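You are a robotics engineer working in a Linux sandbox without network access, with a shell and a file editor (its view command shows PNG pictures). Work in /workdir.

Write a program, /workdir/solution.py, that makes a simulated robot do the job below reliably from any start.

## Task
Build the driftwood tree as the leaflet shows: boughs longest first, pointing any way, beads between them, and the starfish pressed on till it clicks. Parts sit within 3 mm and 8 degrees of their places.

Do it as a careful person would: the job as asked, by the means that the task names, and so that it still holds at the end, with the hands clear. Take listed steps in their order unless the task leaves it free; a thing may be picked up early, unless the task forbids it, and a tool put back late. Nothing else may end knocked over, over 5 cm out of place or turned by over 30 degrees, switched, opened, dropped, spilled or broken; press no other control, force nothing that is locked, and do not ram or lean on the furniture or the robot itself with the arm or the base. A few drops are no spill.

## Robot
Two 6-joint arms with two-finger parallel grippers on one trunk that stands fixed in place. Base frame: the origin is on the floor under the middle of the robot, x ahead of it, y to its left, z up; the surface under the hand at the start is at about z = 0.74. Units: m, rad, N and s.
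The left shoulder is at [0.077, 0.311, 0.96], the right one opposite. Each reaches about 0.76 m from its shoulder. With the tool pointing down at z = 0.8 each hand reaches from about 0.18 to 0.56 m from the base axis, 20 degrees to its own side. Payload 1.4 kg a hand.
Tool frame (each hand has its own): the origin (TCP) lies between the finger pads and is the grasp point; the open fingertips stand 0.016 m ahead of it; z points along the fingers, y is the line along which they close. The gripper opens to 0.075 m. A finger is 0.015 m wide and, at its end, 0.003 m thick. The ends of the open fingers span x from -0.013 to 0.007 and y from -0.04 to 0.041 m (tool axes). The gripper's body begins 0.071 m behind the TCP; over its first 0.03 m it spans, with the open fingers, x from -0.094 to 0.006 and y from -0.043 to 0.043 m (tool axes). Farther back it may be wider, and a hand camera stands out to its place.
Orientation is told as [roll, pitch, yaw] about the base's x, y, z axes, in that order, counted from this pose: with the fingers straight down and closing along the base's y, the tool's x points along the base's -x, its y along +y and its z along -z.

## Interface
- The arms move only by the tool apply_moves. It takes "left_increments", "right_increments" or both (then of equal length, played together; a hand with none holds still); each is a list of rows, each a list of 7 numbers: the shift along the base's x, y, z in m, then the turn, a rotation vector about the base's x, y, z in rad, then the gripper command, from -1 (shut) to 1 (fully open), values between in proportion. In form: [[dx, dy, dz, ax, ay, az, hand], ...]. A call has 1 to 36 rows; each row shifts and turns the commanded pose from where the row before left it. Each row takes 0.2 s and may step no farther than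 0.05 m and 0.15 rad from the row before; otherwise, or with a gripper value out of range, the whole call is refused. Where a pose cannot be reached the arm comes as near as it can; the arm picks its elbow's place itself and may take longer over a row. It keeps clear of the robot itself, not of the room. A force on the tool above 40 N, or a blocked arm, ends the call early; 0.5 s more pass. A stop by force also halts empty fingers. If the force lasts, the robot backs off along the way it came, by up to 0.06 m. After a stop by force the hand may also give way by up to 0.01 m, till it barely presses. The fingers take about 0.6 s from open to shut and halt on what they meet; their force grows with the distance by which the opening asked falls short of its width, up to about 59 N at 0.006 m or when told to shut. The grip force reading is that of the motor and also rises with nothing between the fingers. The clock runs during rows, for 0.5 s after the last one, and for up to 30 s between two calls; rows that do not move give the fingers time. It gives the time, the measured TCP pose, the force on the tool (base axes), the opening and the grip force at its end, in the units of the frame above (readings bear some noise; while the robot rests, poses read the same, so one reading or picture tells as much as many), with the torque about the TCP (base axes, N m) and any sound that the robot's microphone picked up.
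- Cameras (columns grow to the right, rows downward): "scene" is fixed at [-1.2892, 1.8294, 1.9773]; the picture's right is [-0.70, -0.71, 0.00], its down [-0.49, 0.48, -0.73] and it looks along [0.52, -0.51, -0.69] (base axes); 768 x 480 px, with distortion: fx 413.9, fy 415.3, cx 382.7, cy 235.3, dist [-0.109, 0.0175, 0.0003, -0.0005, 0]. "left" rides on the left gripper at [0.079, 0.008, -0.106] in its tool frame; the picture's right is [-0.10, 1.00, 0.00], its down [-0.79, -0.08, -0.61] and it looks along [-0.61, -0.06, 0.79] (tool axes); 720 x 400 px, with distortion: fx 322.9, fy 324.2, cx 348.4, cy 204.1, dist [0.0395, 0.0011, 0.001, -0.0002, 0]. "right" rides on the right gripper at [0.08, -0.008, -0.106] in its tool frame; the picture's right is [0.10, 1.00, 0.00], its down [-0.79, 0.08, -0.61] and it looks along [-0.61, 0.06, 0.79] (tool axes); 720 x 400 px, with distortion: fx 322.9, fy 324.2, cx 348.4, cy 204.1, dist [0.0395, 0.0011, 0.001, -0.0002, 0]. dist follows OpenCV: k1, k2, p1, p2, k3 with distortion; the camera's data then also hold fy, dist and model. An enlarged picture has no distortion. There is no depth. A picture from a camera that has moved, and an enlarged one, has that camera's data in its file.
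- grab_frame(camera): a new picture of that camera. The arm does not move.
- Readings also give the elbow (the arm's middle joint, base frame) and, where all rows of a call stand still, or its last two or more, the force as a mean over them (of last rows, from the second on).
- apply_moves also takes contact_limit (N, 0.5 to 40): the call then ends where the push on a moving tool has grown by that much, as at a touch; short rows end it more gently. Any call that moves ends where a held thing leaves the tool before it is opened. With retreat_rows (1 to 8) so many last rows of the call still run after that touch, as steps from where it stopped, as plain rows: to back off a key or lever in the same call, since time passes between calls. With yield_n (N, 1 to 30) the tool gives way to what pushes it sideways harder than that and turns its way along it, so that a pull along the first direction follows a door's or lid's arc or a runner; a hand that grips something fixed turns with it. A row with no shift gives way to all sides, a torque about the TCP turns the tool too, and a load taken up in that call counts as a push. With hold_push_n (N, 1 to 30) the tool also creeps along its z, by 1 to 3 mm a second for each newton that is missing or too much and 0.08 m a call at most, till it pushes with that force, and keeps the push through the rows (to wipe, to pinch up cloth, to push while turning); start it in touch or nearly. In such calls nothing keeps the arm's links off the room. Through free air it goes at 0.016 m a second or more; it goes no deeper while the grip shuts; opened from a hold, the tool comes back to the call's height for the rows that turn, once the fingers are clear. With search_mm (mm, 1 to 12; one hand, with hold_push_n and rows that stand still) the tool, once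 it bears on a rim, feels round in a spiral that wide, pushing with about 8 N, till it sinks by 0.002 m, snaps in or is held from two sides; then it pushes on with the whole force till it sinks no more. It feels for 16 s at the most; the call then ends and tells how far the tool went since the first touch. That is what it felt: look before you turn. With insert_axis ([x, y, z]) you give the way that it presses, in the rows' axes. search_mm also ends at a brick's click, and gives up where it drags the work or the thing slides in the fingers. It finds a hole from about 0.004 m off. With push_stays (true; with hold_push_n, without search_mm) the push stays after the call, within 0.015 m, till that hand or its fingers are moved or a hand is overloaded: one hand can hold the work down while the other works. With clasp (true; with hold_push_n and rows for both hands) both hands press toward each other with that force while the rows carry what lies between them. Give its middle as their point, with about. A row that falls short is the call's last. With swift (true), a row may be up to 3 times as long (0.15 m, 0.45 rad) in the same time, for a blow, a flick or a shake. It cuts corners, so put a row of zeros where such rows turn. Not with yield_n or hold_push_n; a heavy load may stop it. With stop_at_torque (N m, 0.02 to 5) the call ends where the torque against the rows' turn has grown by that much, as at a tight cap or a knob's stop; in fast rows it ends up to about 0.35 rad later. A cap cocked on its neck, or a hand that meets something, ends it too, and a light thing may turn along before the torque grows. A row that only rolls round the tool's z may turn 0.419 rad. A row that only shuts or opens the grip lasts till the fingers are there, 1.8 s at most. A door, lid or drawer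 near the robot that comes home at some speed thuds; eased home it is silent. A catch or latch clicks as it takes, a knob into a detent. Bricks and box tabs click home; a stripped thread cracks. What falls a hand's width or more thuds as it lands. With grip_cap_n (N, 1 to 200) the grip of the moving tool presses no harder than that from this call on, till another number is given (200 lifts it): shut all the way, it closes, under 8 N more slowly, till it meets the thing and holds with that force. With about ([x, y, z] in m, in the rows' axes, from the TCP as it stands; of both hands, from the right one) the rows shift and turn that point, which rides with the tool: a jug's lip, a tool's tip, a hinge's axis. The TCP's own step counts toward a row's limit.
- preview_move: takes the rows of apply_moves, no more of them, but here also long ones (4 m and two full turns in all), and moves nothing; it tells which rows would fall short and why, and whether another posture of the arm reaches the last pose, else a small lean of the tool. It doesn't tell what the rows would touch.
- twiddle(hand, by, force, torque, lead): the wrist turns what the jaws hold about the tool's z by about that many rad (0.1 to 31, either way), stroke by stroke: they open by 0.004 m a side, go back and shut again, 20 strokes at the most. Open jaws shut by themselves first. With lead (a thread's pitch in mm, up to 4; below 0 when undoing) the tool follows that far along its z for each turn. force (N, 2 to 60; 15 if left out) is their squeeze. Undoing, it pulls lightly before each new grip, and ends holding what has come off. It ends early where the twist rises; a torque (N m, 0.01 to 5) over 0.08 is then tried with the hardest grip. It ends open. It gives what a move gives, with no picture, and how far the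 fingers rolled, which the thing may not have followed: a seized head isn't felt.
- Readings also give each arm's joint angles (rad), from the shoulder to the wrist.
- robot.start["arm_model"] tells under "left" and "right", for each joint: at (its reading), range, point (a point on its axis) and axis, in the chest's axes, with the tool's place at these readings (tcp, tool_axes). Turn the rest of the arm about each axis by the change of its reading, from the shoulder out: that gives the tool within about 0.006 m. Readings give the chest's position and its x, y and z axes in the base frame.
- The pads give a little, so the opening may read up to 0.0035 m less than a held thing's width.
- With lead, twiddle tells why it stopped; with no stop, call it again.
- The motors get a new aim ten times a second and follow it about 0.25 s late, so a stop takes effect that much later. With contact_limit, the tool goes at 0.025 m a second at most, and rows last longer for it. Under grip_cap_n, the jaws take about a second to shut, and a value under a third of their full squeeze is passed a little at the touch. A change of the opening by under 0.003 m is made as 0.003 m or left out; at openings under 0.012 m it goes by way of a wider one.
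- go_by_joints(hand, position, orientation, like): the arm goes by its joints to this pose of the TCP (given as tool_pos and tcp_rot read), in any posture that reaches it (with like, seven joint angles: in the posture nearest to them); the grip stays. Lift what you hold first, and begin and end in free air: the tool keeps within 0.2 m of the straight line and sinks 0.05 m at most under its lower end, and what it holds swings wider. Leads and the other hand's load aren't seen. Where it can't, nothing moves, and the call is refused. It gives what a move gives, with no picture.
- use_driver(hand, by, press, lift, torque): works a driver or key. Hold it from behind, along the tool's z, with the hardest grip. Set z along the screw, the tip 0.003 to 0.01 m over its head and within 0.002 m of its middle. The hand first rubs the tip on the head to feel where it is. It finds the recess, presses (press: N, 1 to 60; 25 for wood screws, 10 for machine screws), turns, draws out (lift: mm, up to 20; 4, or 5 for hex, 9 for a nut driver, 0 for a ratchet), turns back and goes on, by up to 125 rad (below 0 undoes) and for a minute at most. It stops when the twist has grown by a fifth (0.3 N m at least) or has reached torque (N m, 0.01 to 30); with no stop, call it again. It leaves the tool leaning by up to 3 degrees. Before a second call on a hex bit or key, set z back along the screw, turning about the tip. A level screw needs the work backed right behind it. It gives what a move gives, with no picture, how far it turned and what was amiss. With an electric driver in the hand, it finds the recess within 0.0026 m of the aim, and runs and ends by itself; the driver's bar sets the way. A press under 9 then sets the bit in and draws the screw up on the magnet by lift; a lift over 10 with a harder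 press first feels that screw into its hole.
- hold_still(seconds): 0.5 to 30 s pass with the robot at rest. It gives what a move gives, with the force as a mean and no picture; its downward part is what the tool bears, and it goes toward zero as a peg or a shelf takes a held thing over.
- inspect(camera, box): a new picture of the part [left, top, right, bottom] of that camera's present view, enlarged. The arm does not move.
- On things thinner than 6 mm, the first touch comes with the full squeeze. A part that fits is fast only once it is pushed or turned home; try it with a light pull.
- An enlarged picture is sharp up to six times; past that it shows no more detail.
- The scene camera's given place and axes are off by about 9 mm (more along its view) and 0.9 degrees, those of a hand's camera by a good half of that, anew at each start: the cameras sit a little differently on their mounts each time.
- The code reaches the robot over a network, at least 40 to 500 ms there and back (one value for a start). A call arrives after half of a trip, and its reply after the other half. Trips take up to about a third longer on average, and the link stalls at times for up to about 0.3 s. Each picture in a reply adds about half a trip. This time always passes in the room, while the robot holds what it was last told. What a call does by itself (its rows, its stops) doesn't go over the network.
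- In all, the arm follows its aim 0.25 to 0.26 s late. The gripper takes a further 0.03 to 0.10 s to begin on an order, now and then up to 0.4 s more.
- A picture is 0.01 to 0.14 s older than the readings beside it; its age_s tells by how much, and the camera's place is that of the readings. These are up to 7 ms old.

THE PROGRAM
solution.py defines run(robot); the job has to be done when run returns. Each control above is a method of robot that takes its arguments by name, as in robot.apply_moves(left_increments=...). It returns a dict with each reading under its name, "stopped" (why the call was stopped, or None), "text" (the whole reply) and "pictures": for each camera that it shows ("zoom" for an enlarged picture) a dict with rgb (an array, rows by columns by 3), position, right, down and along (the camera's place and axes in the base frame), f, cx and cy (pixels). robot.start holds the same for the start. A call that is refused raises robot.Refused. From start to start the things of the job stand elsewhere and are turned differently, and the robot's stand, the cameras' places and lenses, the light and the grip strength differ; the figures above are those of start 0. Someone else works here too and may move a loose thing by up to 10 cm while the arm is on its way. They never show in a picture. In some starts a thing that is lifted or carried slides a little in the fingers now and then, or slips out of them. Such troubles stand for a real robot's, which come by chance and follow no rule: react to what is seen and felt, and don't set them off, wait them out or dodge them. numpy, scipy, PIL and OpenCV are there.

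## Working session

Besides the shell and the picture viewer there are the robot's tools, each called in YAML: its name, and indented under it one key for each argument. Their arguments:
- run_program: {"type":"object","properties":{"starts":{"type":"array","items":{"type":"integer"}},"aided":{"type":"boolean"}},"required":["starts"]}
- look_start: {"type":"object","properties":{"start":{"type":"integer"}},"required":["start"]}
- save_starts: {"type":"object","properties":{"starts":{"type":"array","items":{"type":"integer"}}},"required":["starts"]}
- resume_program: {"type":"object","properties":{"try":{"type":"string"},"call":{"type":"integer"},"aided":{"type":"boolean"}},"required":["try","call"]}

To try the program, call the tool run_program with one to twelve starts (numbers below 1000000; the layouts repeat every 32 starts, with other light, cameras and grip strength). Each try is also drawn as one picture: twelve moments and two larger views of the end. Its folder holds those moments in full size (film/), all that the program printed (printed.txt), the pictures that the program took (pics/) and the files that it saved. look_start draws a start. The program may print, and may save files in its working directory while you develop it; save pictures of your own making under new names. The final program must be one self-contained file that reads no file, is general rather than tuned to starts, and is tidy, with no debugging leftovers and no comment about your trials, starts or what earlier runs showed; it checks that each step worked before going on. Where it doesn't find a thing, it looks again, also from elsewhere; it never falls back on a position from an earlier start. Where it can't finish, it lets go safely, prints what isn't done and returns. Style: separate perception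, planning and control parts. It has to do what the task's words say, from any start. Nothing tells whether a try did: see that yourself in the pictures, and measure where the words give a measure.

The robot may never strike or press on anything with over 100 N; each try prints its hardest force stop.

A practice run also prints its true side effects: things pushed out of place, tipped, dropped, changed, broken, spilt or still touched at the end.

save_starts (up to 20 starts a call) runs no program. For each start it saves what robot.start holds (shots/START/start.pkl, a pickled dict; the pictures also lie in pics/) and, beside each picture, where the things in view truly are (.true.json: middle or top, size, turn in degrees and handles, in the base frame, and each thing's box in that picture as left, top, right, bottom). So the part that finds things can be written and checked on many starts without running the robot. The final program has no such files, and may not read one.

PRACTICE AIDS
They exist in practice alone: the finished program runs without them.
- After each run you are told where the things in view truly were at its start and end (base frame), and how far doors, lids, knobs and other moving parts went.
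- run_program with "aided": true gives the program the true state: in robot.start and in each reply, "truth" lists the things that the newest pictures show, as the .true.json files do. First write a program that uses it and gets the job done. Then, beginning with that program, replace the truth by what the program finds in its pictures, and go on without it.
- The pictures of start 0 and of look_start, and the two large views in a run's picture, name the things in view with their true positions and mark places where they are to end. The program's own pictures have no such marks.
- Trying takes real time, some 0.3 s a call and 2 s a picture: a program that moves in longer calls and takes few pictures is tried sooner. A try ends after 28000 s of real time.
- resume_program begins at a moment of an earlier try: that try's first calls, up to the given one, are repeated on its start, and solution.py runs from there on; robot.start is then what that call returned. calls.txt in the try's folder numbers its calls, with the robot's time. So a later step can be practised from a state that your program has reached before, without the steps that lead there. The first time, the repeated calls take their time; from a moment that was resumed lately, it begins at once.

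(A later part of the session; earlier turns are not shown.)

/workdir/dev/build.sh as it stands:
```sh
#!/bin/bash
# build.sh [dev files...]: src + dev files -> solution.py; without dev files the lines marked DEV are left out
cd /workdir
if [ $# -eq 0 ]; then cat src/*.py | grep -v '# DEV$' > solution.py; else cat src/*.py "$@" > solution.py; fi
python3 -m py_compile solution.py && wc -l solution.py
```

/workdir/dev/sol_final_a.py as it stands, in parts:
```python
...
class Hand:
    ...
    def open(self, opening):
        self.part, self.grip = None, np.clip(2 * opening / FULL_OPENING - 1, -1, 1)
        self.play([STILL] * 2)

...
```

run_program:
  starts: [23,109]
  aided: true

```text
start 23: the program ran to its end; ended at 1636 s after 573 calls; force stops 0; side effects: none; picture: runs/057_start23/film.png
truly, at the start (base frame, m): driftwood bough middle [0.488, -0.224, 0.755], turned 4.0 degrees; teal glass bead middle [0.451, 0.265, 0.754], turned -94.0 degrees; driftwood bough middle [0.469, 0.438, 0.755], turned -6.0 degrees; teal glass bead middle [0.411, -0.169, 0.754], turned -88.0 degrees; driftwood bough middle [0.487, 0.32, 0.755], turned -3.0 degrees; teal glass bead middle [0.375, 0.387, 0.754], turned -94.0 degrees; driftwood bough middle [0.519, -0.107, 0.755], turned 4.0 degrees; green glass bead middle [0.398, -0.112, 0.754], turned -88.0 degrees; driftwood bough middle [0.531, -0.164, 0.755], turned 0.0 degrees; green glass bead middle [0.367, 0.329, 0.754], turned -94.0 degrees; driftwood bough middle [0.519, 0.376, 0.755], turned -3.0 degrees; white glass bead middle [0.414, 0.388, 0.754], turned 3.0 degrees; driftwood bough middle [0.543, -0.048, 0.755], turned 4.0 degrees; white glass bead middle [0.386, 0.27, 0.754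], turned -94.0 degrees; driftwood bough middle [0.528, 0.259, 0.755], turned -6.0 degrees; starfish topper middle [0.41, -0.042, 0.756], turned -137.0 degrees
truly, at the end (base frame, m): driftwood bough middle [0.458, 0.095, 0.777], turned 49.0 degrees; teal glass bead middle [0.458, 0.094, 0.816], turned -116.0 degrees; driftwood bough middle [0.457, 0.094, 0.803], turned -26.0 degrees; teal glass bead middle [0.458, 0.095, 0.841], turned -66.0 degrees; driftwood bough middle [0.458, 0.095, 0.829], turned -29.0 degrees; teal glass bead middle [0.458, 0.095, 0.79], turned -138.0 degrees; driftwood bough middle [0.458, 0.095, 0.854], turned 43.0 degrees; green glass bead middle [0.458, 0.096, 0.893], turned -69.0 degrees; driftwood bough middle [0.458, 0.095, 0.88], turned 48.0 degrees; green glass bead middle [0.458, 0.095, 0.867], turned -128.0 degrees; driftwood bough middle [0.458, 0.094, 0.906], turned -26.0 degrees; white glass bead middle [0.458, 0.094, 0.945], turned -41.0 degrees; white glass bead middle [0.458, 0.095, 0.919], turned -116.0 degrees; driftwood bough middle [0.457, 0.095, 0.958], turned -28.0 degrees; starfish topper middle [0.458, 0.094, 1.003], turned 61.0 degrees; left driftwood board middle [0.463, 0.351, 0.744], turned -94.0 degrees
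The tree is built, and the starfish has clicked home.

start 109: the program ran to its end; ended at 1682 s after 599 calls; force stops 0; side effects: none; picture: runs/057_start109/film.png
truly, at the start (base frame, m): driftwood bough middle [0.48, -0.278, 0.755], turned 0.0 degrees; teal glass bead middle [0.437, 0.202, 0.754], turned -100.0 degrees; driftwood bough middle [0.471, 0.372, 0.755], turned -12.0 degrees; teal glass bead middle [0.408, -0.218, 0.754], turned -92.0 degrees; driftwood bough middle [0.478, 0.254, 0.755], turned -9.0 degrees; teal glass bead middle [0.372, 0.33, 0.754], turned -100.0 degrees; driftwood bough middle [0.521, -0.165, 0.755], turned 0.0 degrees; green glass bead middle [0.4, -0.159, 0.754], turned -92.0 degrees; driftwood bough middle [0.528, -0.222, 0.755], turned -4.0 degrees; green glass bead middle [0.359, 0.274, 0.754], turned -100.0 degrees; driftwood bough middle [0.515, 0.306, 0.755], turned -9.0 degrees; white glass bead middle [0.427, 0.321, 0.754], turned -100.0 degrees; driftwood bough middle [0.549, -0.108, 0.755], turned 0.0 degrees; white glass bead middle [0.373, 0.213, 0.754], turned -100.0 degrees; driftwood bough middle [0.513, 0.189, 0.755], turned -12.0 degrees; starfish topper middle [0.414, -0.088, 0.756], turned -61.0 degrees
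truly, at the end (base frame, m): driftwood bough middle [0.457, 0.046, 0.777], turned 43.0 degrees; teal glass bead middle [0.457, 0.045, 0.816], turned -132.0 degrees; driftwood bough middle [0.457, 0.045, 0.803], turned -33.0 degrees; teal glass bead middle [0.458, 0.045, 0.841], turned -66.0 degrees; driftwood bough middle [0.458, 0.045, 0.829], turned -35.0 degrees; teal glass bead middle [0.458, 0.044, 0.79], turned -140.0 degrees; driftwood bough middle [0.458, 0.045, 0.854], turned 39.0 degrees; green glass bead middle [0.458, 0.046, 0.893], turned -73.0 degrees; driftwood bough middle [0.457, 0.046, 0.88], turned 43.0 degrees; green glass bead middle [0.457, 0.045, 0.867], turned -128.0 degrees; driftwood bough middle [0.458, 0.044, 0.906], turned -31.0 degrees; white glass bead middle [0.458, 0.045, 0.945], turned -138.0 degrees; white glass bead middle [0.458, 0.045, 0.919], turned -116.0 degrees; driftwood bough middle [0.458, 0.045, 0.958], turned -32.0 degrees; starfish topper middle [0.458, 0.045, 1.003], turned 56.0 degrees; left driftwood board middle [0.456, 0.287, 0.744], turned -100.0 degrees
With 6 parts on the rod: the bough's hole and the rod are not to be seen together.
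The tree is built, and the starfish has clicked home.
```

```bash
cd /workdir; for s in 23 109; do grep "set_down\|lay_down\|plan 15\|SETB\|robot's body" runs/057_start$s/log.txt | cut -c1-200; done
```

```text
[508] plan 15 star 0.030 [ 0.3978 -0.0392  0.7551] left False [ 0.007  0.    -0.024]
[522]  mv l 9 _send/set_down d [ -1.2   1.6 -23.3] p [0.2469, 0.003, 0.7815] F [1.2, -0.9, -0.7] w 0.0424 9.1 left hand out of reach, approached as far as the arm can: row 3 (row 3: the arm would meet
[525]  mv l 9 _send/set_down d [ -1.3   1.7 -22.4] p [0.2585, 0.0045, 0.7608] F [0.3, -0.1, 2.5] w 0.0424 9.3
[526]  mv l 2 _send/open/lay_down/carry_out d [0. 0. 0.] p [0.2554, 0.0101, 0.7618] F [-1.6, 1.8, 5.4] w 0.0613 0.1
[527]  mv l 14 _send/lay_down d [13.6  8.5 59.6] p [0.2712, 0.016, 0.8129] F [-0.2, -0.8, -0.7] w 0.0615 0.2
[533] plan 15 star 0.030 [0.2699 0.0248 0.7474] left True [ 0.0071  0.     -0.028 ]
[278] SETBACK the bough's hole and the rod are not to be seen together
[281]  mv r 9 _send/set_down d [ -1.1  -0.7 -21.1] p [0.4779, -0.164, 0.7648] F [-1.0, 0.7, 1.5] w 0.0221 51.2
[282]  mv r 2 _send/open/lay_down/free_hands d [0. 0. 0.] p [0.4791, -0.1632, 0.7655] F [-0.9, -0.4, 0.3] w 0.0442 0.0
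[283]  mv r 14 _send/lay_down d [-15.    0.5  59.4] p [0.4623, -0.1651, 0.8182] F [0.4, -0.4, -0.3] w 0.0442 0.0
[560] plan 15 star 0.030 [ 0.4014 -0.0907  0.7572] left True [ 0.007  0.    -0.028]
```

```bash
cd /workdir; dev/build.sh; grep -n "DEV\|truth\|pickle" solution.py; cp solution.py dev/sol_final_b.py; wc solution.py; python -c "import ast;ast.parse(open('solution.py').read())"; diff dev/sol_final_a.py dev/sol_final_b.py
```

```text
2216 solution.py
  2216  13569 112539 solution.py
2040,2042c2040,2043
<     def lay_down(self, hand, goal):
<         """Lays the held part down as it was grasped. If it has turned in the fingers since, the table turns it back."""
<         part, tool = hand.part, goal @ hand.grasp
---
>     def set_down(self, hand, goal):
>         """Lowers the held part as it was grasped; if it has turned in the fingers since, the table turns it back.
>         Tells whether it has got down."""
>         tool = goal @ hand.grasp
2046c2047,2055
<         if hand.pose.p[2] > tool.p[2] + 0.012 and goal is not part.pose:
---
>         return hand.pose.p[2] < tool.p[2] + 0.012
> 
>     def lay_down(self, hand, goal):
>         part, is_put_back = hand.part, goal is hand.part.pose
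>         is_down = self.set_down(hand, goal)
>         if not is_down and "robot's body" in hand.reply["text"]:
>             goal = goal.shifted([0.012, 0, 0])
>             is_down = self.set_down(hand, goal)
>         if not (is_down or is_put_back):
```

run_program:
  starts: [26,27,28,29,30,31]
  aided: false

```text
start 26: the program ran to its end; ended at 10333 s after 3507 calls; force stops 0; side effects: none; picture: runs/058_start26/film.png
truly, at the start (base frame, m): driftwood bough middle [0.518, -0.248, 0.755], turned 5.0 degrees; teal glass bead middle [0.525, 0.278, 0.754], turned -81.0 degrees; driftwood bough middle [0.504, 0.45, 0.755], turned 7.0 degrees; teal glass bead middle [0.44, -0.195, 0.754], turned -87.0 degrees; driftwood bough middle [0.548, 0.34, 0.755], turned 10.0 degrees; teal glass bead middle [0.424, 0.38, 0.754], turned -81.0 degrees; driftwood bough middle [0.548, -0.131, 0.755], turned 5.0 degrees; green glass bead middle [0.427, -0.137, 0.754], turned -87.0 degrees; driftwood bough middle [0.56, -0.188, 0.755], turned 1.0 degrees; green glass bead middle [0.429, 0.322, 0.754], turned -81.0 degrees; driftwood bough middle [0.567, 0.401, 0.755], turned 10.0 degrees; white glass bead middle [0.478, 0.388, 0.754], turned -81.0 degrees; driftwood bough middle [0.571, -0.072, 0.755], turned 5.0 degrees; white glass bead middle [0.461, 0.268, 0.754], turned -81.0 degrees; driftwood bough middle [0.601, 0.289, 0.755], turned 7.0 degrees; starfish topper middle [0.459, -0.08, 0.783], turned -87.0 degrees
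truly, at the end (base frame, m): driftwood bough middle [0.508, 0.095, 0.777], turned 44.0 degrees; teal glass bead middle [0.508, 0.095, 0.841], turned -99.0 degrees; driftwood bough middle [0.508, 0.094, 0.803], turned -24.0 degrees; teal glass bead middle [0.508, 0.094, 0.816], turned -57.0 degrees; driftwood bough middle [0.508, 0.095, 0.829], turned -26.0 degrees; teal glass bead middle [0.508, 0.096, 0.79], turned -119.0 degrees; driftwood bough middle [0.509, 0.095, 0.854], turned 38.0 degrees; green glass bead middle [0.509, 0.095, 0.893], turned -60.0 degrees; driftwood bough middle [0.507, 0.096, 0.88], turned 41.0 degrees; green glass bead middle [0.508, 0.096, 0.867], turned -109.0 degrees; driftwood bough middle [0.508, 0.095, 0.906], turned -24.0 degrees; white glass bead middle [0.509, 0.095, 0.945], turned -118.0 degrees; driftwood bough middle [0.508, 0.094, 0.932], turned -22.0 degrees; driftwood bough middle [0.508, 0.094, 0.958], turned -22.0 degrees; starfish topper middle [0.318, 0.028, 0.748], turned 61.0 degrees; left driftwood board middle [0.517, 0.364, 0.744], turned -81.0 degrees
With 15 parts on the rod: the star is not where it was.
With 15 parts on the rod: the next star is not to be found.
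With 15 parts on the rod: the next star is not to be found.
With 15 parts on the rod: the next star is not to be found.
With 15 parts on the rod: the next star cannot be taken as it lies.
With 15 parts on the rod: the star is not where it was.
With 15 parts on the rod: the star is not where it was.
With 15 parts on the rod: the star is not where it was.
With 15 parts on the rod: the next star is not to be found.
With 15 parts on the rod: the next star cannot be taken as it lies.
With 15 parts on the rod: the next star is not to be found.
With 15 parts on the rod: the next star is not to be found.
With 15 parts on the rod: the next star is not to be found.
Not done: star, pressing the starfish home.

start 27: the program ran to its end; ended at 1653 s after 561 calls; force stops 0; side effects: none; picture: runs/058_start27/film.png
truly, at the start (base frame, m): driftwood bough middle [0.467, -0.23, 0.755], turned 1.0 degrees; teal glass bead middle [0.468, 0.244, 0.754], turned -84.0 degrees; driftwood bough middle [0.453, 0.417, 0.755], turned 4.0 degrees; teal glass bead middle [0.393, -0.171, 0.754], turned -91.0 degrees; driftwood bough middle [0.493, 0.305, 0.755], turned 7.0 degrees; teal glass bead middle [0.37, 0.35, 0.754], turned -84.0 degrees; driftwood bough middle [0.505, -0.115, 0.755], turned 1.0 degrees; green glass bead middle [0.384, -0.113, 0.754], turned -91.0 degrees; driftwood bough middle [0.513, -0.173, 0.755], turned -3.0 degrees; green glass bead middle [0.373, 0.291, 0.754], turned -84.0 degrees; driftwood bough middle [0.514, 0.366, 0.755], turned 7.0 degrees; white glass bead middle [0.42, 0.366, 0.754], turned -18.0 degrees; driftwood bough middle [0.532, -0.058, 0.755], turned 1.0 degrees; white glass bead middle [0.403, 0.236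, 0.754], turned -84.0 degrees; driftwood bough middle [0.543, 0.239, 0.755], turned 116.0 degrees; starfish topper middle [0.329, -0.065, 0.748], turned -5.0 degrees
truly, at the end (base frame, m): driftwood bough middle [0.458, 0.095, 0.777], turned 49.0 degrees; teal glass bead middle [0.457, 0.095, 0.841], turned -102.0 degrees; driftwood bough middle [0.458, 0.095, 0.803], turned -25.0 degrees; driftwood bough middle [0.458, 0.094, 0.829], turned -30.0 degrees; teal glass bead middle [0.459, 0.095, 0.816], turned -123.0 degrees; driftwood bough middle [0.458, 0.095, 0.854], turned 44.0 degrees; driftwood bough middle [0.458, 0.095, 0.88], turned 48.0 degrees; green glass bead middle [0.458, 0.094, 0.893], turned -105.0 degrees; driftwood bough middle [0.458, 0.094, 0.906], turned -28.0 degrees; white glass bead middle [0.458, 0.095, 0.945], turned -56.0 degrees; driftwood bough middle [0.458, 0.095, 0.932], turned -26.0 degrees; white glass bead middle [0.458, 0.095, 0.919], turned -98.0 degrees; driftwood bough middle [0.458, 0.095, 0.958], turned 155.0 degrees; starfish topper middle [0.458, 0.094, 1.003], turned 54.0 degrees; left driftwood board middle [0.463, 0.331, 0.744], turned -84.0 degrees; right driftwood board middle [0.468, -0.143, 0.744], turned -91.0 degrees
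With 7 parts on the rod: the green is not where it was.
The tree is built, and the starfish has clicked home.

start 28: the program ran to its end; ended at 1806 s after 634 calls; force stops 0; side effects: none; picture: runs/058_start28/film.png
truly, at the start (base frame, m): driftwood bough middle [0.518, -0.142, 0.755], turned 0.0 degrees; teal glass bead middle [0.504, 0.381, 0.754], turned -94.0 degrees; driftwood bough middle [0.522, 0.553, 0.755], turned -6.0 degrees; teal glass bead middle [0.445, -0.082, 0.754], turned -92.0 degrees; driftwood bough middle [0.54, 0.436, 0.755], turned -3.0 degrees; teal glass bead middle [0.428, 0.502, 0.754], turned -94.0 degrees; driftwood bough middle [0.558, -0.028, 0.755], turned 0.0 degrees; green glass bead middle [0.437, -0.024, 0.754], turned -92.0 degrees; driftwood bough middle [0.565, -0.085, 0.755], turned -4.0 degrees; green glass bead middle [0.42, 0.445, 0.754], turned -94.0 degrees; driftwood bough middle [0.573, 0.492, 0.755], turned -3.0 degrees; white glass bead middle [0.483, 0.498, 0.754], turned -94.0 degrees; driftwood bough middle [0.585, 0.03, 0.755], turned 0.0 degrees; white glass bead middle [0.439, 0.385, 0.754], turned -94.0 degrees; driftwood bough middle [0.58, 0.357, 0.755], turned -74.0 degrees; starfish topper middle [0.419, 0.054, 0.756], turned -110.0 degrees
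truly, at the end (base frame, m): driftwood bough middle [0.509, 0.196, 0.777], turned -12.0 degrees; teal glass bead middle [0.508, 0.194, 0.816], turned -125.0 degrees; driftwood bough middle [0.508, 0.194, 0.803], turned -12.0 degrees; teal glass bead middle [0.508, 0.195, 0.841], turned -60.0 degrees; driftwood bough middle [0.508, 0.194, 0.829], turned -15.0 degrees; teal glass bead middle [0.508, 0.194, 0.79], turned -133.0 degrees; driftwood bough middle [0.508, 0.195, 0.854], turned -16.0 degrees; green glass bead middle [0.507, 0.195, 0.893], turned -64.0 degrees; driftwood bough middle [0.508, 0.196, 0.88], turned -12.0 degrees; green glass bead middle [0.509, 0.195, 0.867], turned -126.0 degrees; driftwood bough middle [0.508, 0.195, 0.906], turned -12.0 degrees; white glass bead middle [0.508, 0.195, 0.945], turned -126.0 degrees; driftwood bough middle [0.508, 0.195, 0.932], turned -11.0 degrees; white glass bead middle [0.508, 0.194, 0.919], turned -124.0 degrees; driftwood bough middle [0.508, 0.195, 0.958], turned -12.0 degrees; starfish topper middle [0.509, 0.195, 1.003], turned 154.0 degrees
With 0 parts on the rod: the bough's hole and the rod are not to be seen together.
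With 14 parts on the rod: the bough does not lie as it seemed.
With 14 parts on the rod: the bough does not lie as it seemed.
The tree is built, and the starfish has clicked home.

start 29: the program ran to its end; ended at 1547 s after 547 calls; force stops 0; side effects: none; picture: runs/058_start29/film.png
truly, at the start (base frame, m): driftwood bough middle [0.421, -0.128, 0.755], turned -1.0 degrees; teal glass bead middle [0.405, 0.355, 0.754], turned -124.0 degrees; driftwood bough middle [0.418, 0.518, 0.755], turned -10.0 degrees; teal glass bead middle [0.349, -0.066, 0.754], turned -93.0 degrees; driftwood bough middle [0.43, 0.4, 0.755], turned -7.0 degrees; teal glass bead middle [0.321, 0.473, 0.754], turned -98.0 degrees; driftwood bough middle [0.464, -0.015, 0.755], turned -1.0 degrees; green glass bead middle [0.343, -0.007, 0.754], turned -93.0 degrees; driftwood bough middle [0.469, -0.073, 0.755], turned -5.0 degrees; green glass bead middle [0.31, 0.416, 0.754], turned -98.0 degrees; driftwood bough middle [0.465, 0.454, 0.755], turned -7.0 degrees; white glass bead middle [0.376, 0.465, 0.754], turned -98.0 degrees; driftwood bough middle [0.493, 0.042, 0.755], turned -1.0 degrees; white glass bead middle [0.326, 0.355, 0.754], turned -98.0 degrees; driftwood bough middle [0.467, 0.336, 0.755], turned -10.0 degrees; starfish topper middle [0.4, 0.045, 0.756], turned 157.0 degrees
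truly, at the end (base frame, m): driftwood bough middle [0.408, 0.195, 0.777], turned -14.0 degrees; teal glass bead middle [0.408, 0.195, 0.841], turned -148.0 degrees; driftwood bough middle [0.408, 0.194, 0.803], turned -15.0 degrees; teal glass bead middle [0.408, 0.195, 0.79], turned -59.0 degrees; driftwood bough middle [0.409, 0.195, 0.829], turned -18.0 degrees; teal glass bead middle [0.408, 0.194, 0.816], turned -145.0 degrees; driftwood bough middle [0.408, 0.195, 0.854], turned -20.0 degrees; green glass bead middle [0.408, 0.195, 0.867], turned -64.0 degrees; driftwood bough middle [0.408, 0.196, 0.88], turned -16.0 degrees; green glass bead middle [0.408, 0.195, 0.893], turned -170.0 degrees; driftwood bough middle [0.408, 0.194, 0.906], turned -15.0 degrees; white glass bead middle [0.408, 0.195, 0.945], turned -139.0 degrees; driftwood bough middle [0.408, 0.195, 0.932], turned -14.0 degrees; white glass bead middle [0.408, 0.195, 0.919], turned -156.0 degrees; driftwood bough middle [0.408, 0.194, 0.958], turned -16.0 degrees; starfish topper middle [0.408, 0.194, 1.003], turned 83.0 degrees
The tree is built, and the starfish has clicked home.

start 30: the program ran to its end; ended at 1752 s after 603 calls; force stops 0; side effects: none; picture: runs/058_start30/film.png
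truly, at the start (base frame, m): driftwood bough middle [0.565, -0.3, 0.755], turned 1.0 degrees; teal glass bead middle [0.568, 0.211, 0.754], turned -80.0 degrees; driftwood bough middle [0.543, 0.383, 0.755], turned 8.0 degrees; teal glass bead middle [0.49, -0.242, 0.754], turned -91.0 degrees; driftwood bough middle [0.59, 0.274, 0.755], turned 11.0 degrees; driftwood bough middle [0.602, -0.186, 0.755], turned 1.0 degrees; green glass bead middle [0.481, -0.184, 0.754], turned -91.0 degrees; driftwood bough middle [0.61, -0.243, 0.755], turned -3.0 degrees; green glass bead middle [0.471, 0.252, 0.754], turned -80.0 degrees; driftwood bough middle [0.607, 0.335, 0.755], turned 11.0 degrees; white glass bead middle [0.518, 0.32, 0.754], turned -80.0 degrees; driftwood bough middle [0.629, -0.128, 0.755], turned 1.0 degrees; white glass bead middle [0.515, 0.215, 0.754], turned 39.0 degrees; driftwood bough middle [0.644, 0.224, 0.755], turned 8.0 degrees; starfish topper middle [0.467, -0.117, 0.756], turned 147.0 degrees; right driftwood board middle [0.566, -0.214, 0.744], turned -91.0 degrees
truly, at the end (base frame, m): driftwood bough middle [0.558, 0.046, 0.777], turned 37.0 degrees; teal glass bead middle [0.559, 0.045, 0.816], turned -96.0 degrees; driftwood bough middle [0.558, 0.045, 0.803], turned -27.0 degrees; teal glass bead middle [0.559, 0.045, 0.841], turned -75.0 degrees; driftwood bough middle [0.558, 0.045, 0.829], turned -29.0 degrees; teal glass bead middle [0.558, 0.045, 0.79], turned -108.0 degrees; driftwood bough middle [0.559, 0.045, 0.854], turned 32.0 degrees; green glass bead middle [0.558, 0.046, 0.893], turned -68.0 degrees; driftwood bough middle [0.558, 0.045, 0.88], turned 34.0 degrees; green glass bead middle [0.558, 0.044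, 0.867], turned -100.0 degrees; driftwood bough middle [0.558, 0.044, 0.906], turned -26.0 degrees; white glass bead middle [0.557, 0.045, 0.945], turned -109.0 degrees; driftwood bough middle [0.558, 0.045, 0.932], turned -24.0 degrees; white glass bead middle [0.558, 0.045, 0.919], turned 22.0 degrees; driftwood bough middle [0.558, 0.044, 0.958], turned -25.0 degrees; starfish topper middle [0.558, 0.044, 1.003], turned 120.0 degrees
The tree is built, and the starfish has clicked home.

start 31: the program ran to its end; ended at 3275 s after 1071 calls; force stops 0; side effects: none; picture: runs/058_start31/film.png
truly, at the start (base frame, m): driftwood bough middle [0.473, -0.137, 0.755], turned -1.0 degrees; teal glass bead middle [0.428, 0.366, 0.754], turned -96.0 degrees; driftwood bough middle [0.451, 0.538, 0.755], turned -8.0 degrees; teal glass bead middle [0.401, -0.076, 0.754], turned -93.0 degrees; driftwood bough middle [0.466, 0.421, 0.755], turned -5.0 degrees; teal glass bead middle [0.355, 0.49, 0.754], turned -96.0 degrees; driftwood bough middle [0.515, -0.024, 0.755], turned -1.0 degrees; green glass bead middle [0.394, -0.018, 0.754], turned -93.0 degrees; driftwood bough middle [0.521, -0.082, 0.755], turned -5.0 degrees; green glass bead middle [0.345, 0.433, 0.754], turned -96.0 degrees; driftwood bough middle [0.499, 0.475, 0.755], turned -5.0 degrees; white glass bead middle [0.41, 0.485, 0.754], turned -96.0 degrees; driftwood bough middle [0.544, 0.033, 0.755], turned -1.0 degrees; white glass bead middle [0.363, 0.373, 0.754], turned -96.0 degrees; driftwood bough middle [0.504, 0.358, 0.755], turned -8.0 degrees; starfish topper middle [0.467, 0.064, 0.756], turned 108.0 degrees
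truly, at the end (base frame, m): driftwood bough middle [0.459, 0.196, 0.777], turned -13.0 degrees; teal glass bead middle [0.458, 0.194, 0.79], turned -126.0 degrees; driftwood bough middle [0.458, 0.194, 0.803], turned -13.0 degrees; teal glass bead middle [0.459, 0.195, 0.816], turned -68.0 degrees; driftwood bough middle [0.458, 0.195, 0.829], turned -16.0 degrees; teal glass bead middle [0.459, 0.195, 0.841], turned -147.0 degrees; driftwood bough middle [0.458, 0.195, 0.854], turned -18.0 degrees; green glass bead middle [0.458, 0.195, 0.893], turned -65.0 degrees; driftwood bough middle [0.458, 0.196, 0.88], turned -14.0 degrees; green glass bead middle [0.458, 0.194, 0.867], turned -127.0 degrees; driftwood bough middle [0.458, 0.194, 0.906], turned -13.0 degrees; white glass bead middle [0.458, 0.195, 0.945], turned -136.0 degrees; driftwood bough middle [0.459, 0.195, 0.932], turned -12.0 degrees; white glass bead middle [0.458, 0.196, 0.919], turned -127.0 degrees; driftwood bough middle [0.458, 0.194, 0.958], turned -14.0 degrees; starfish topper middle [0.458, 0.194, 1.003], turned 78.0 degrees
With 5 parts on the rod: the fingers have no good grip on the teal.
With 15 parts on the rod: the next star cannot be taken as it lies.
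With 15 parts on the rod: the next star cannot be taken as it lies.
With 15 parts on the rod: the next star cannot be taken as it lies.
With 15 parts on the rod: the next star cannot be taken as it lies.
With 15 parts on the rod: the star is not where it was.
The tree is built, and the starfish has clicked home.
```

View /workdir/runs/058_start26/film.png

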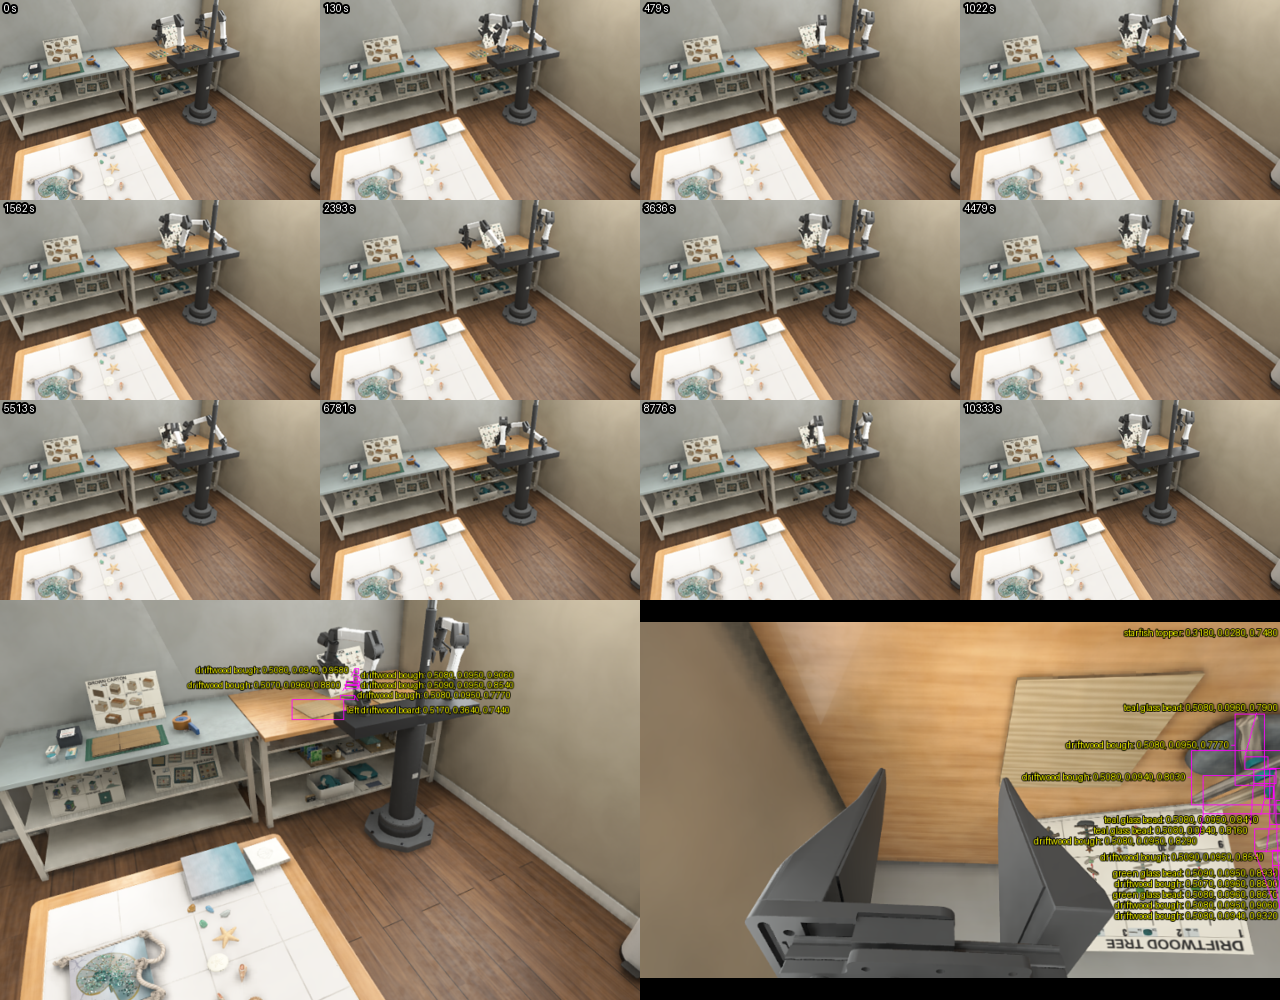

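```bash
cd /workdir; ls runs/058_start26 | head; ls runs/058_start26/pics | wc -l; cat src/i_job.py
```

```text
calls.txt
film
film.png
pics
printed.txt
solution.py
2926


# ======================================================================================
# The job
# ======================================================================================

TRIES = 14  # for each step
PRESSES = (20, 25, 30)  # the forces with which the starfish is pressed, one after the other
SQUEEZES = {"bough": 60, "star": 15, "bead": 20}


class Builder:
    def __init__(self, robot):
        self.mishaps = (Setback, robot.Refused, ValueError, IndexError)  # the last two, of a picture that shows nothing usable
        self.bench = Bench()
        self.crew = Crew(robot, self.bench)
        self.scout = Scout(self.crew)
        self.last_seen = WORK_MIDDLE  # where a part that has gone missing was last
        self.surveyed = self.clicked = False

    # ---- choosing a part ----

    def choose(self):
        """A plan for the next part, or for one that has to be moved first."""
        bench = self.bench
        wanted = bench.wanted()
        for part in [part for part in bench.parts if not part.certain and (part in wanted or part.kind == "star")]:
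            self.scout.examine(part)
        if not bench.wanted() and not self.scout.search(self.last_seen, bench.wanted):
            raise Setback(f"the next {bench.next_kind} is not to be found")
        plan = plan_next(self.crew.arms, bench)
        if plan is None:
            places = np.array([part.pose.p for part in bench.wanted()])
            for part in bench.parts:
                part.failures.clear()
            for part in [part for part in bench.parts if np.linalg.norm(places - part.pose.p, axis=1).min() < 0.12]:
                self.scout.examine(part)
            raise Setback(f"the next {bench.next_kind} cannot be taken as it lies")
        if not plan.part.certain:
            self.scout.examine(plan.part)
            return self.choose()
        return plan

    # ---- taking it, and laying it down ----

    def confirm(self, part, view):
        self.last_seen = part.pose.p
        if not self.scout.sight(part, view):
            part.certain = False
            raise Setback(f"the {part.kind} is not where it was")

    def take(self, hand, plan):
        bench, part, grasp = self.bench, plan.part, plan.grasp
        hand.open(approach_opening(part))
        part.marks = []
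        view = (self.scout.look_down_on(hand, part, facing(part.pose @ grasp))
                or self.scout.look_down_on(hand, part, ahead_of(hand, part.pose.p)))
        if view is not None:
            self.confirm(part, view)
        self.crew.go(hand, before_grasp(part.pose @ grasp))
        self.confirm(part, hand.look(corners(part.pose.p, [0.045, 0.045, 0.008])))
        is_due = part in bench.wanted() or not plan.on_rod
        if not (is_due and can_reach(hand.arm, part, part.pose, grasp, shrunk(bench.blocks([part]), 0.002))):
            raise Setback(f"the {part.kind} does not lie as it seemed")
        tool = part.pose @ grasp
        part.certain = False
        hand.arrive(tool.shifted(UP * 0.022), np.array([0.0015, 0.0015, 0.006]), 3)
        hand.arrive(tool, 0.001, 3, leeway=0.004, contact_limit=8)
        hand.close_on(part, SQUEEZES.get(part.kind, SQUEEZES["bead"]))
        if not hand.holds_well:
            hand.open(approach_opening(part))
            raise Setback(f"the fingers have no good grip on the {part.kind}")
        bench.parts.remove(part)
        if part.kind == "bough":
            bench.vacated.append((part.pose.p - UP * part.height, bearing(part.pose.R[:, 0])))
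        hand.move(hand.pose.shifted(UP * APPROACH))

    def set_down(self, hand, goal):
        """Lowers the held part as it was grasped; if it has turned in the fingers since, the table turns it back.
        Tells whether it has got down."""
        tool = goal @ hand.grasp
        self.crew.go(hand, tool.shifted(UP * APPROACH))
        hand.arrive(tool.shifted(UP * 0.015), np.array([0.003, 0.003, 0.006]), 2, leeway=APPROACH, contact_limit=10)
        hand.move(tool.shifted(-UP * 0.002), contact_limit=5)
        return hand.pose.p[2] < tool.p[2] + 0.012

    def lay_down(self, hand, goal):
        part, is_put_back = hand.part, goal is hand.part.pose
        is_down = self.set_down(hand, goal)
        if not is_down and "robot's body" in hand.reply["text"]:
            goal = goal.shifted([0.012, 0, 0])
            is_down = self.set_down(hand, goal)
        if not (is_down or is_put_back):
            raise Setback(f"the {part.kind} does not get down to the table")
        part.pose, part.floor = goal, part.floor + goal.p[2] - part.pose.p[2]
        part.rests.append(goal)
        self.bench.parts.append(part)
        hand.open(approach_opening(part))
        hand.move(before_grasp(hand.pose))

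    # ---- on the rod ----

    def line_up(self, hand, axes):
        """Moves the held part till its hole is just over the rod's tip. Gives the tool's pose at which the two would meet."""
        tip = self.bench.tip
        for attempt in range(6):
            if hand.part.kind == "star" and attempt < 3:
                self.scout.gauge_lean(hand)
                axes = righted(hand.arm, axes, hand.held, hand.mouth, self.bench)
                if (axes @ hand.held.R)[2, 2] < np.cos(15 * DEG):
                    raise Setback("the starfish has turned too far in the fingers")
            self.scout.gauge(hand)
            offset = hand.pose @ hand.mouth - tip
            L('offset', offset * 1e3); tr()  # DEV
            meeting = Pose.placing(hand.mouth, tip, axes)
            is_over = np.linalg.norm(offset[:2]) < 0.0013 + 0.0002 * attempt and 0.002 < offset[2] < 2 * HOVER
            if is_over and hand.pose.is_near(meeting, np.inf, 2.5 * DEG):
                return meeting
            hand.arrive(meeting.shifted(UP * HOVER), np.array([0.0007, 0.0007, 0.004]), 2)
        raise Setback(f"the {hand.part.kind} cannot be lined up with the rod")

    @staticmethod
    def lower(hand, goal):
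        """Tells whether the hand has got down to `goal`. If not, it no longer pushes."""
        ran = hand.move(goal, contact_limit=6, pace=GENTLE / 2)
        if ran and hand.pose.p[2] > goal.p[2] + 0.007:
            L('wiggle', (hand.pose.p - goal.p) * 1e3)  # DEV
            ran = hand.wiggle(goal)
        lag = hand.pose.p - goal.p
        L('lower', lag * 1e3)  # DEV
        if ran and np.linalg.norm(lag) > 0.009:
            hand.move(hand.pose.shifted(UP * lag[2]))
        return np.linalg.norm(lag) <= 0.009

    def thread(self, hand, goal):
        bench, part = self.bench, hand.part
        meeting = Pose.placing(hand.mouth, bench.tip, (goal @ hand.grasp).R)
        fall = free_fall(hand.arm, part, hand.grasp, goal, bench, bench.blocks())
        self.crew.go(hand, meeting.shifted(UP * 3 * HOVER))
        for _ in range(2):
            hand.arrive(meeting.shifted(UP * 1.5 * HOVER), np.array([0.002, 0.002, 0.004]), 2)
            meeting = self.line_up(hand, meeting.R)
            if self.lower(hand, meeting.shifted(-UP * ENTRY)) or self.is_on_rod(hand) and not hand.holds_well:
                break
        else:
            hand.arrive(meeting.shifted(UP * 2 * HOVER), 0.004)
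            raise Setback(f"the {part.kind} does not go on the rod")
        self.crew.park(hand.other)
        depth = max(bench.tip[2] - (goal.p[2] - part.height) - fall, ENTRY)
        for stage in np.linspace(ENTRY, depth, int((depth - ENTRY) / 0.04 + 1.95))[1:]:
            if not self.lower(hand, meeting.shifted(-UP * stage)):
                break
        self.let_go(hand)

    def is_on_rod(self, hand):
        mouth = hand.pose @ hand.mouth
        return np.linalg.norm((mouth - self.bench.tip)[:2]) < 0.02 and mouth[2] < self.bench.tip[2] - 0.006

    def let_go(self, hand):
        """Opens the fingers, and sees whether what they had has become a part of the tree or where else it is."""
        bench, part, pose = self.bench, hand.part, hand.pose @ hand.held
        self.last_seen = pose.p
        hand.open(approach_opening(part))
        hand.withdraw()
        if np.linalg.norm((pose.p - bench.tip)[:2]) < 0.03:
            seat = ROD_TOP - STAR_SEAT if part.kind == "star" else bench.seat
            part.pose = Pose(bench.rod(seat + part.height), turn(UP * bearing(pose.R[:, 0])))
            bench.tree.append(part)
            if part.kind == "star" or self.scout.stack_reaches(hand, bench.seat, part.height / 2):
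                return
            bench.tree.pop()
        count = sum(other.kind == part.kind for other in bench.parts)
        self.scout.search(pose.p, lambda: sum(other.kind == part.kind for other in bench.parts) > count)

    def press_star(self):
        """Presses on the starfish's shoulders, harder each time, till it clicks."""
        bench, star = self.bench, self.bench.tree[-1]
        hand = self.crew.hand_of(plan_press(self.crew.arms, star, bench.blocks([star]))[0])
        self.crew.park(hand.other)
        seen = self.scout.star_on_rod(hand, star)
        tool = plan_press([hand.arm], star, bench.blocks([star]))[1]
        above, tolerance = tool.shifted(UP * 0.012), np.array([0.001, 0.001, 0.005])
        hand.open(STRADDLE)
        self.crew.go(hand, before_press(tool))
        hand.arrive(above, tolerance, 3)
        for force in PRESSES:
            hand.move(tool.shifted(-UP * 0.004))
            borne, self.clicked = hand.press(force)
            L('press', force, borne, self.clicked)  # DEV
            hand.arrive(above, tolerance * [3, 3, 1], 3)
            if self.clicked or not borne:
                break
        hand.move(before_press(tool))
        if not (self.clicked or borne or seen):
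            bench.tree.pop()
        if not self.clicked:
            raise Setback("the starfish has not clicked home")

    # ---- the whole ----

    def free_hands(self):
        """Puts down what the hands still hold after a setback."""
        for hand in self.crew.hands:
            if hand.part and (hand.emptied or self.is_on_rod(hand)):
                self.let_go(hand)
            elif hand.part:
                self.lay_down(hand, hand.part.pose)
            elif hand.pose.p[2] < BOARD_Z + APPROACH:
                hand.move(hand.pose.shifted(UP * APPROACH))

    def carry_out(self, plan):
        hand = self.crew.hand_of(plan.arm)
        try:
            self.take(hand, plan)
            (self.thread if plan.on_rod else self.lay_down)(hand, plan.goal)
        except Setback:
            plan.part.failures += [(plan.arm, pose @ plan.grasp) for pose in (plan.part.pose, plan.goal)]
            raise

    def step(self):
        self.free_hands()
        if not self.surveyed:
            self.scout.survey()
            self.surveyed = True
            self.bench.sort_boughs(); inventory(self); save(self)  # DEV
        elif len(self.bench.tree) == len(ORDER):
            self.press_star()
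        elif not self.bench.tip_certain:
            self.scout.locate_rod()
        else:
            plan = self.choose()
            L('plan', len(self.bench.tree), plan.part.kind, '%.3f' % plan.part.length, plan.part.pose.p, plan.arm.side, plan.on_rod, plan.grasp.p)  # DEV
            self.carry_out(plan)

    def attempt(self, action):
        try:
            action()
        except self.mishaps as mishap:
            print(f"With {len(self.bench.tree)} parts on the rod: {mishap}.")
            L('SETBACK', mishap)  # DEV

    def build(self):
        tries = collections.Counter()
        while not self.clicked and tries[len(self.bench.tree)] < TRIES:
            tries[len(self.bench.tree)] += 1
            self.attempt(self.step)

    def clear_away(self):
        self.attempt(self.free_hands)
        for hand in self.crew.hands if self.bench.tip is not None else ():
            self.attempt(functools.partial(self.crew.park, hand))


def run(robot):
    builder = Builder(robot)
    builder.build()
    builder.clear_away()
    if builder.clicked:
        print("The tree is built, and the starfish has clicked home.")
    else:
        print("Not done:", *(f"{kind}," for kind in ORDER[len(builder.bench.tree):]), "pressing the starfish home.")
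```

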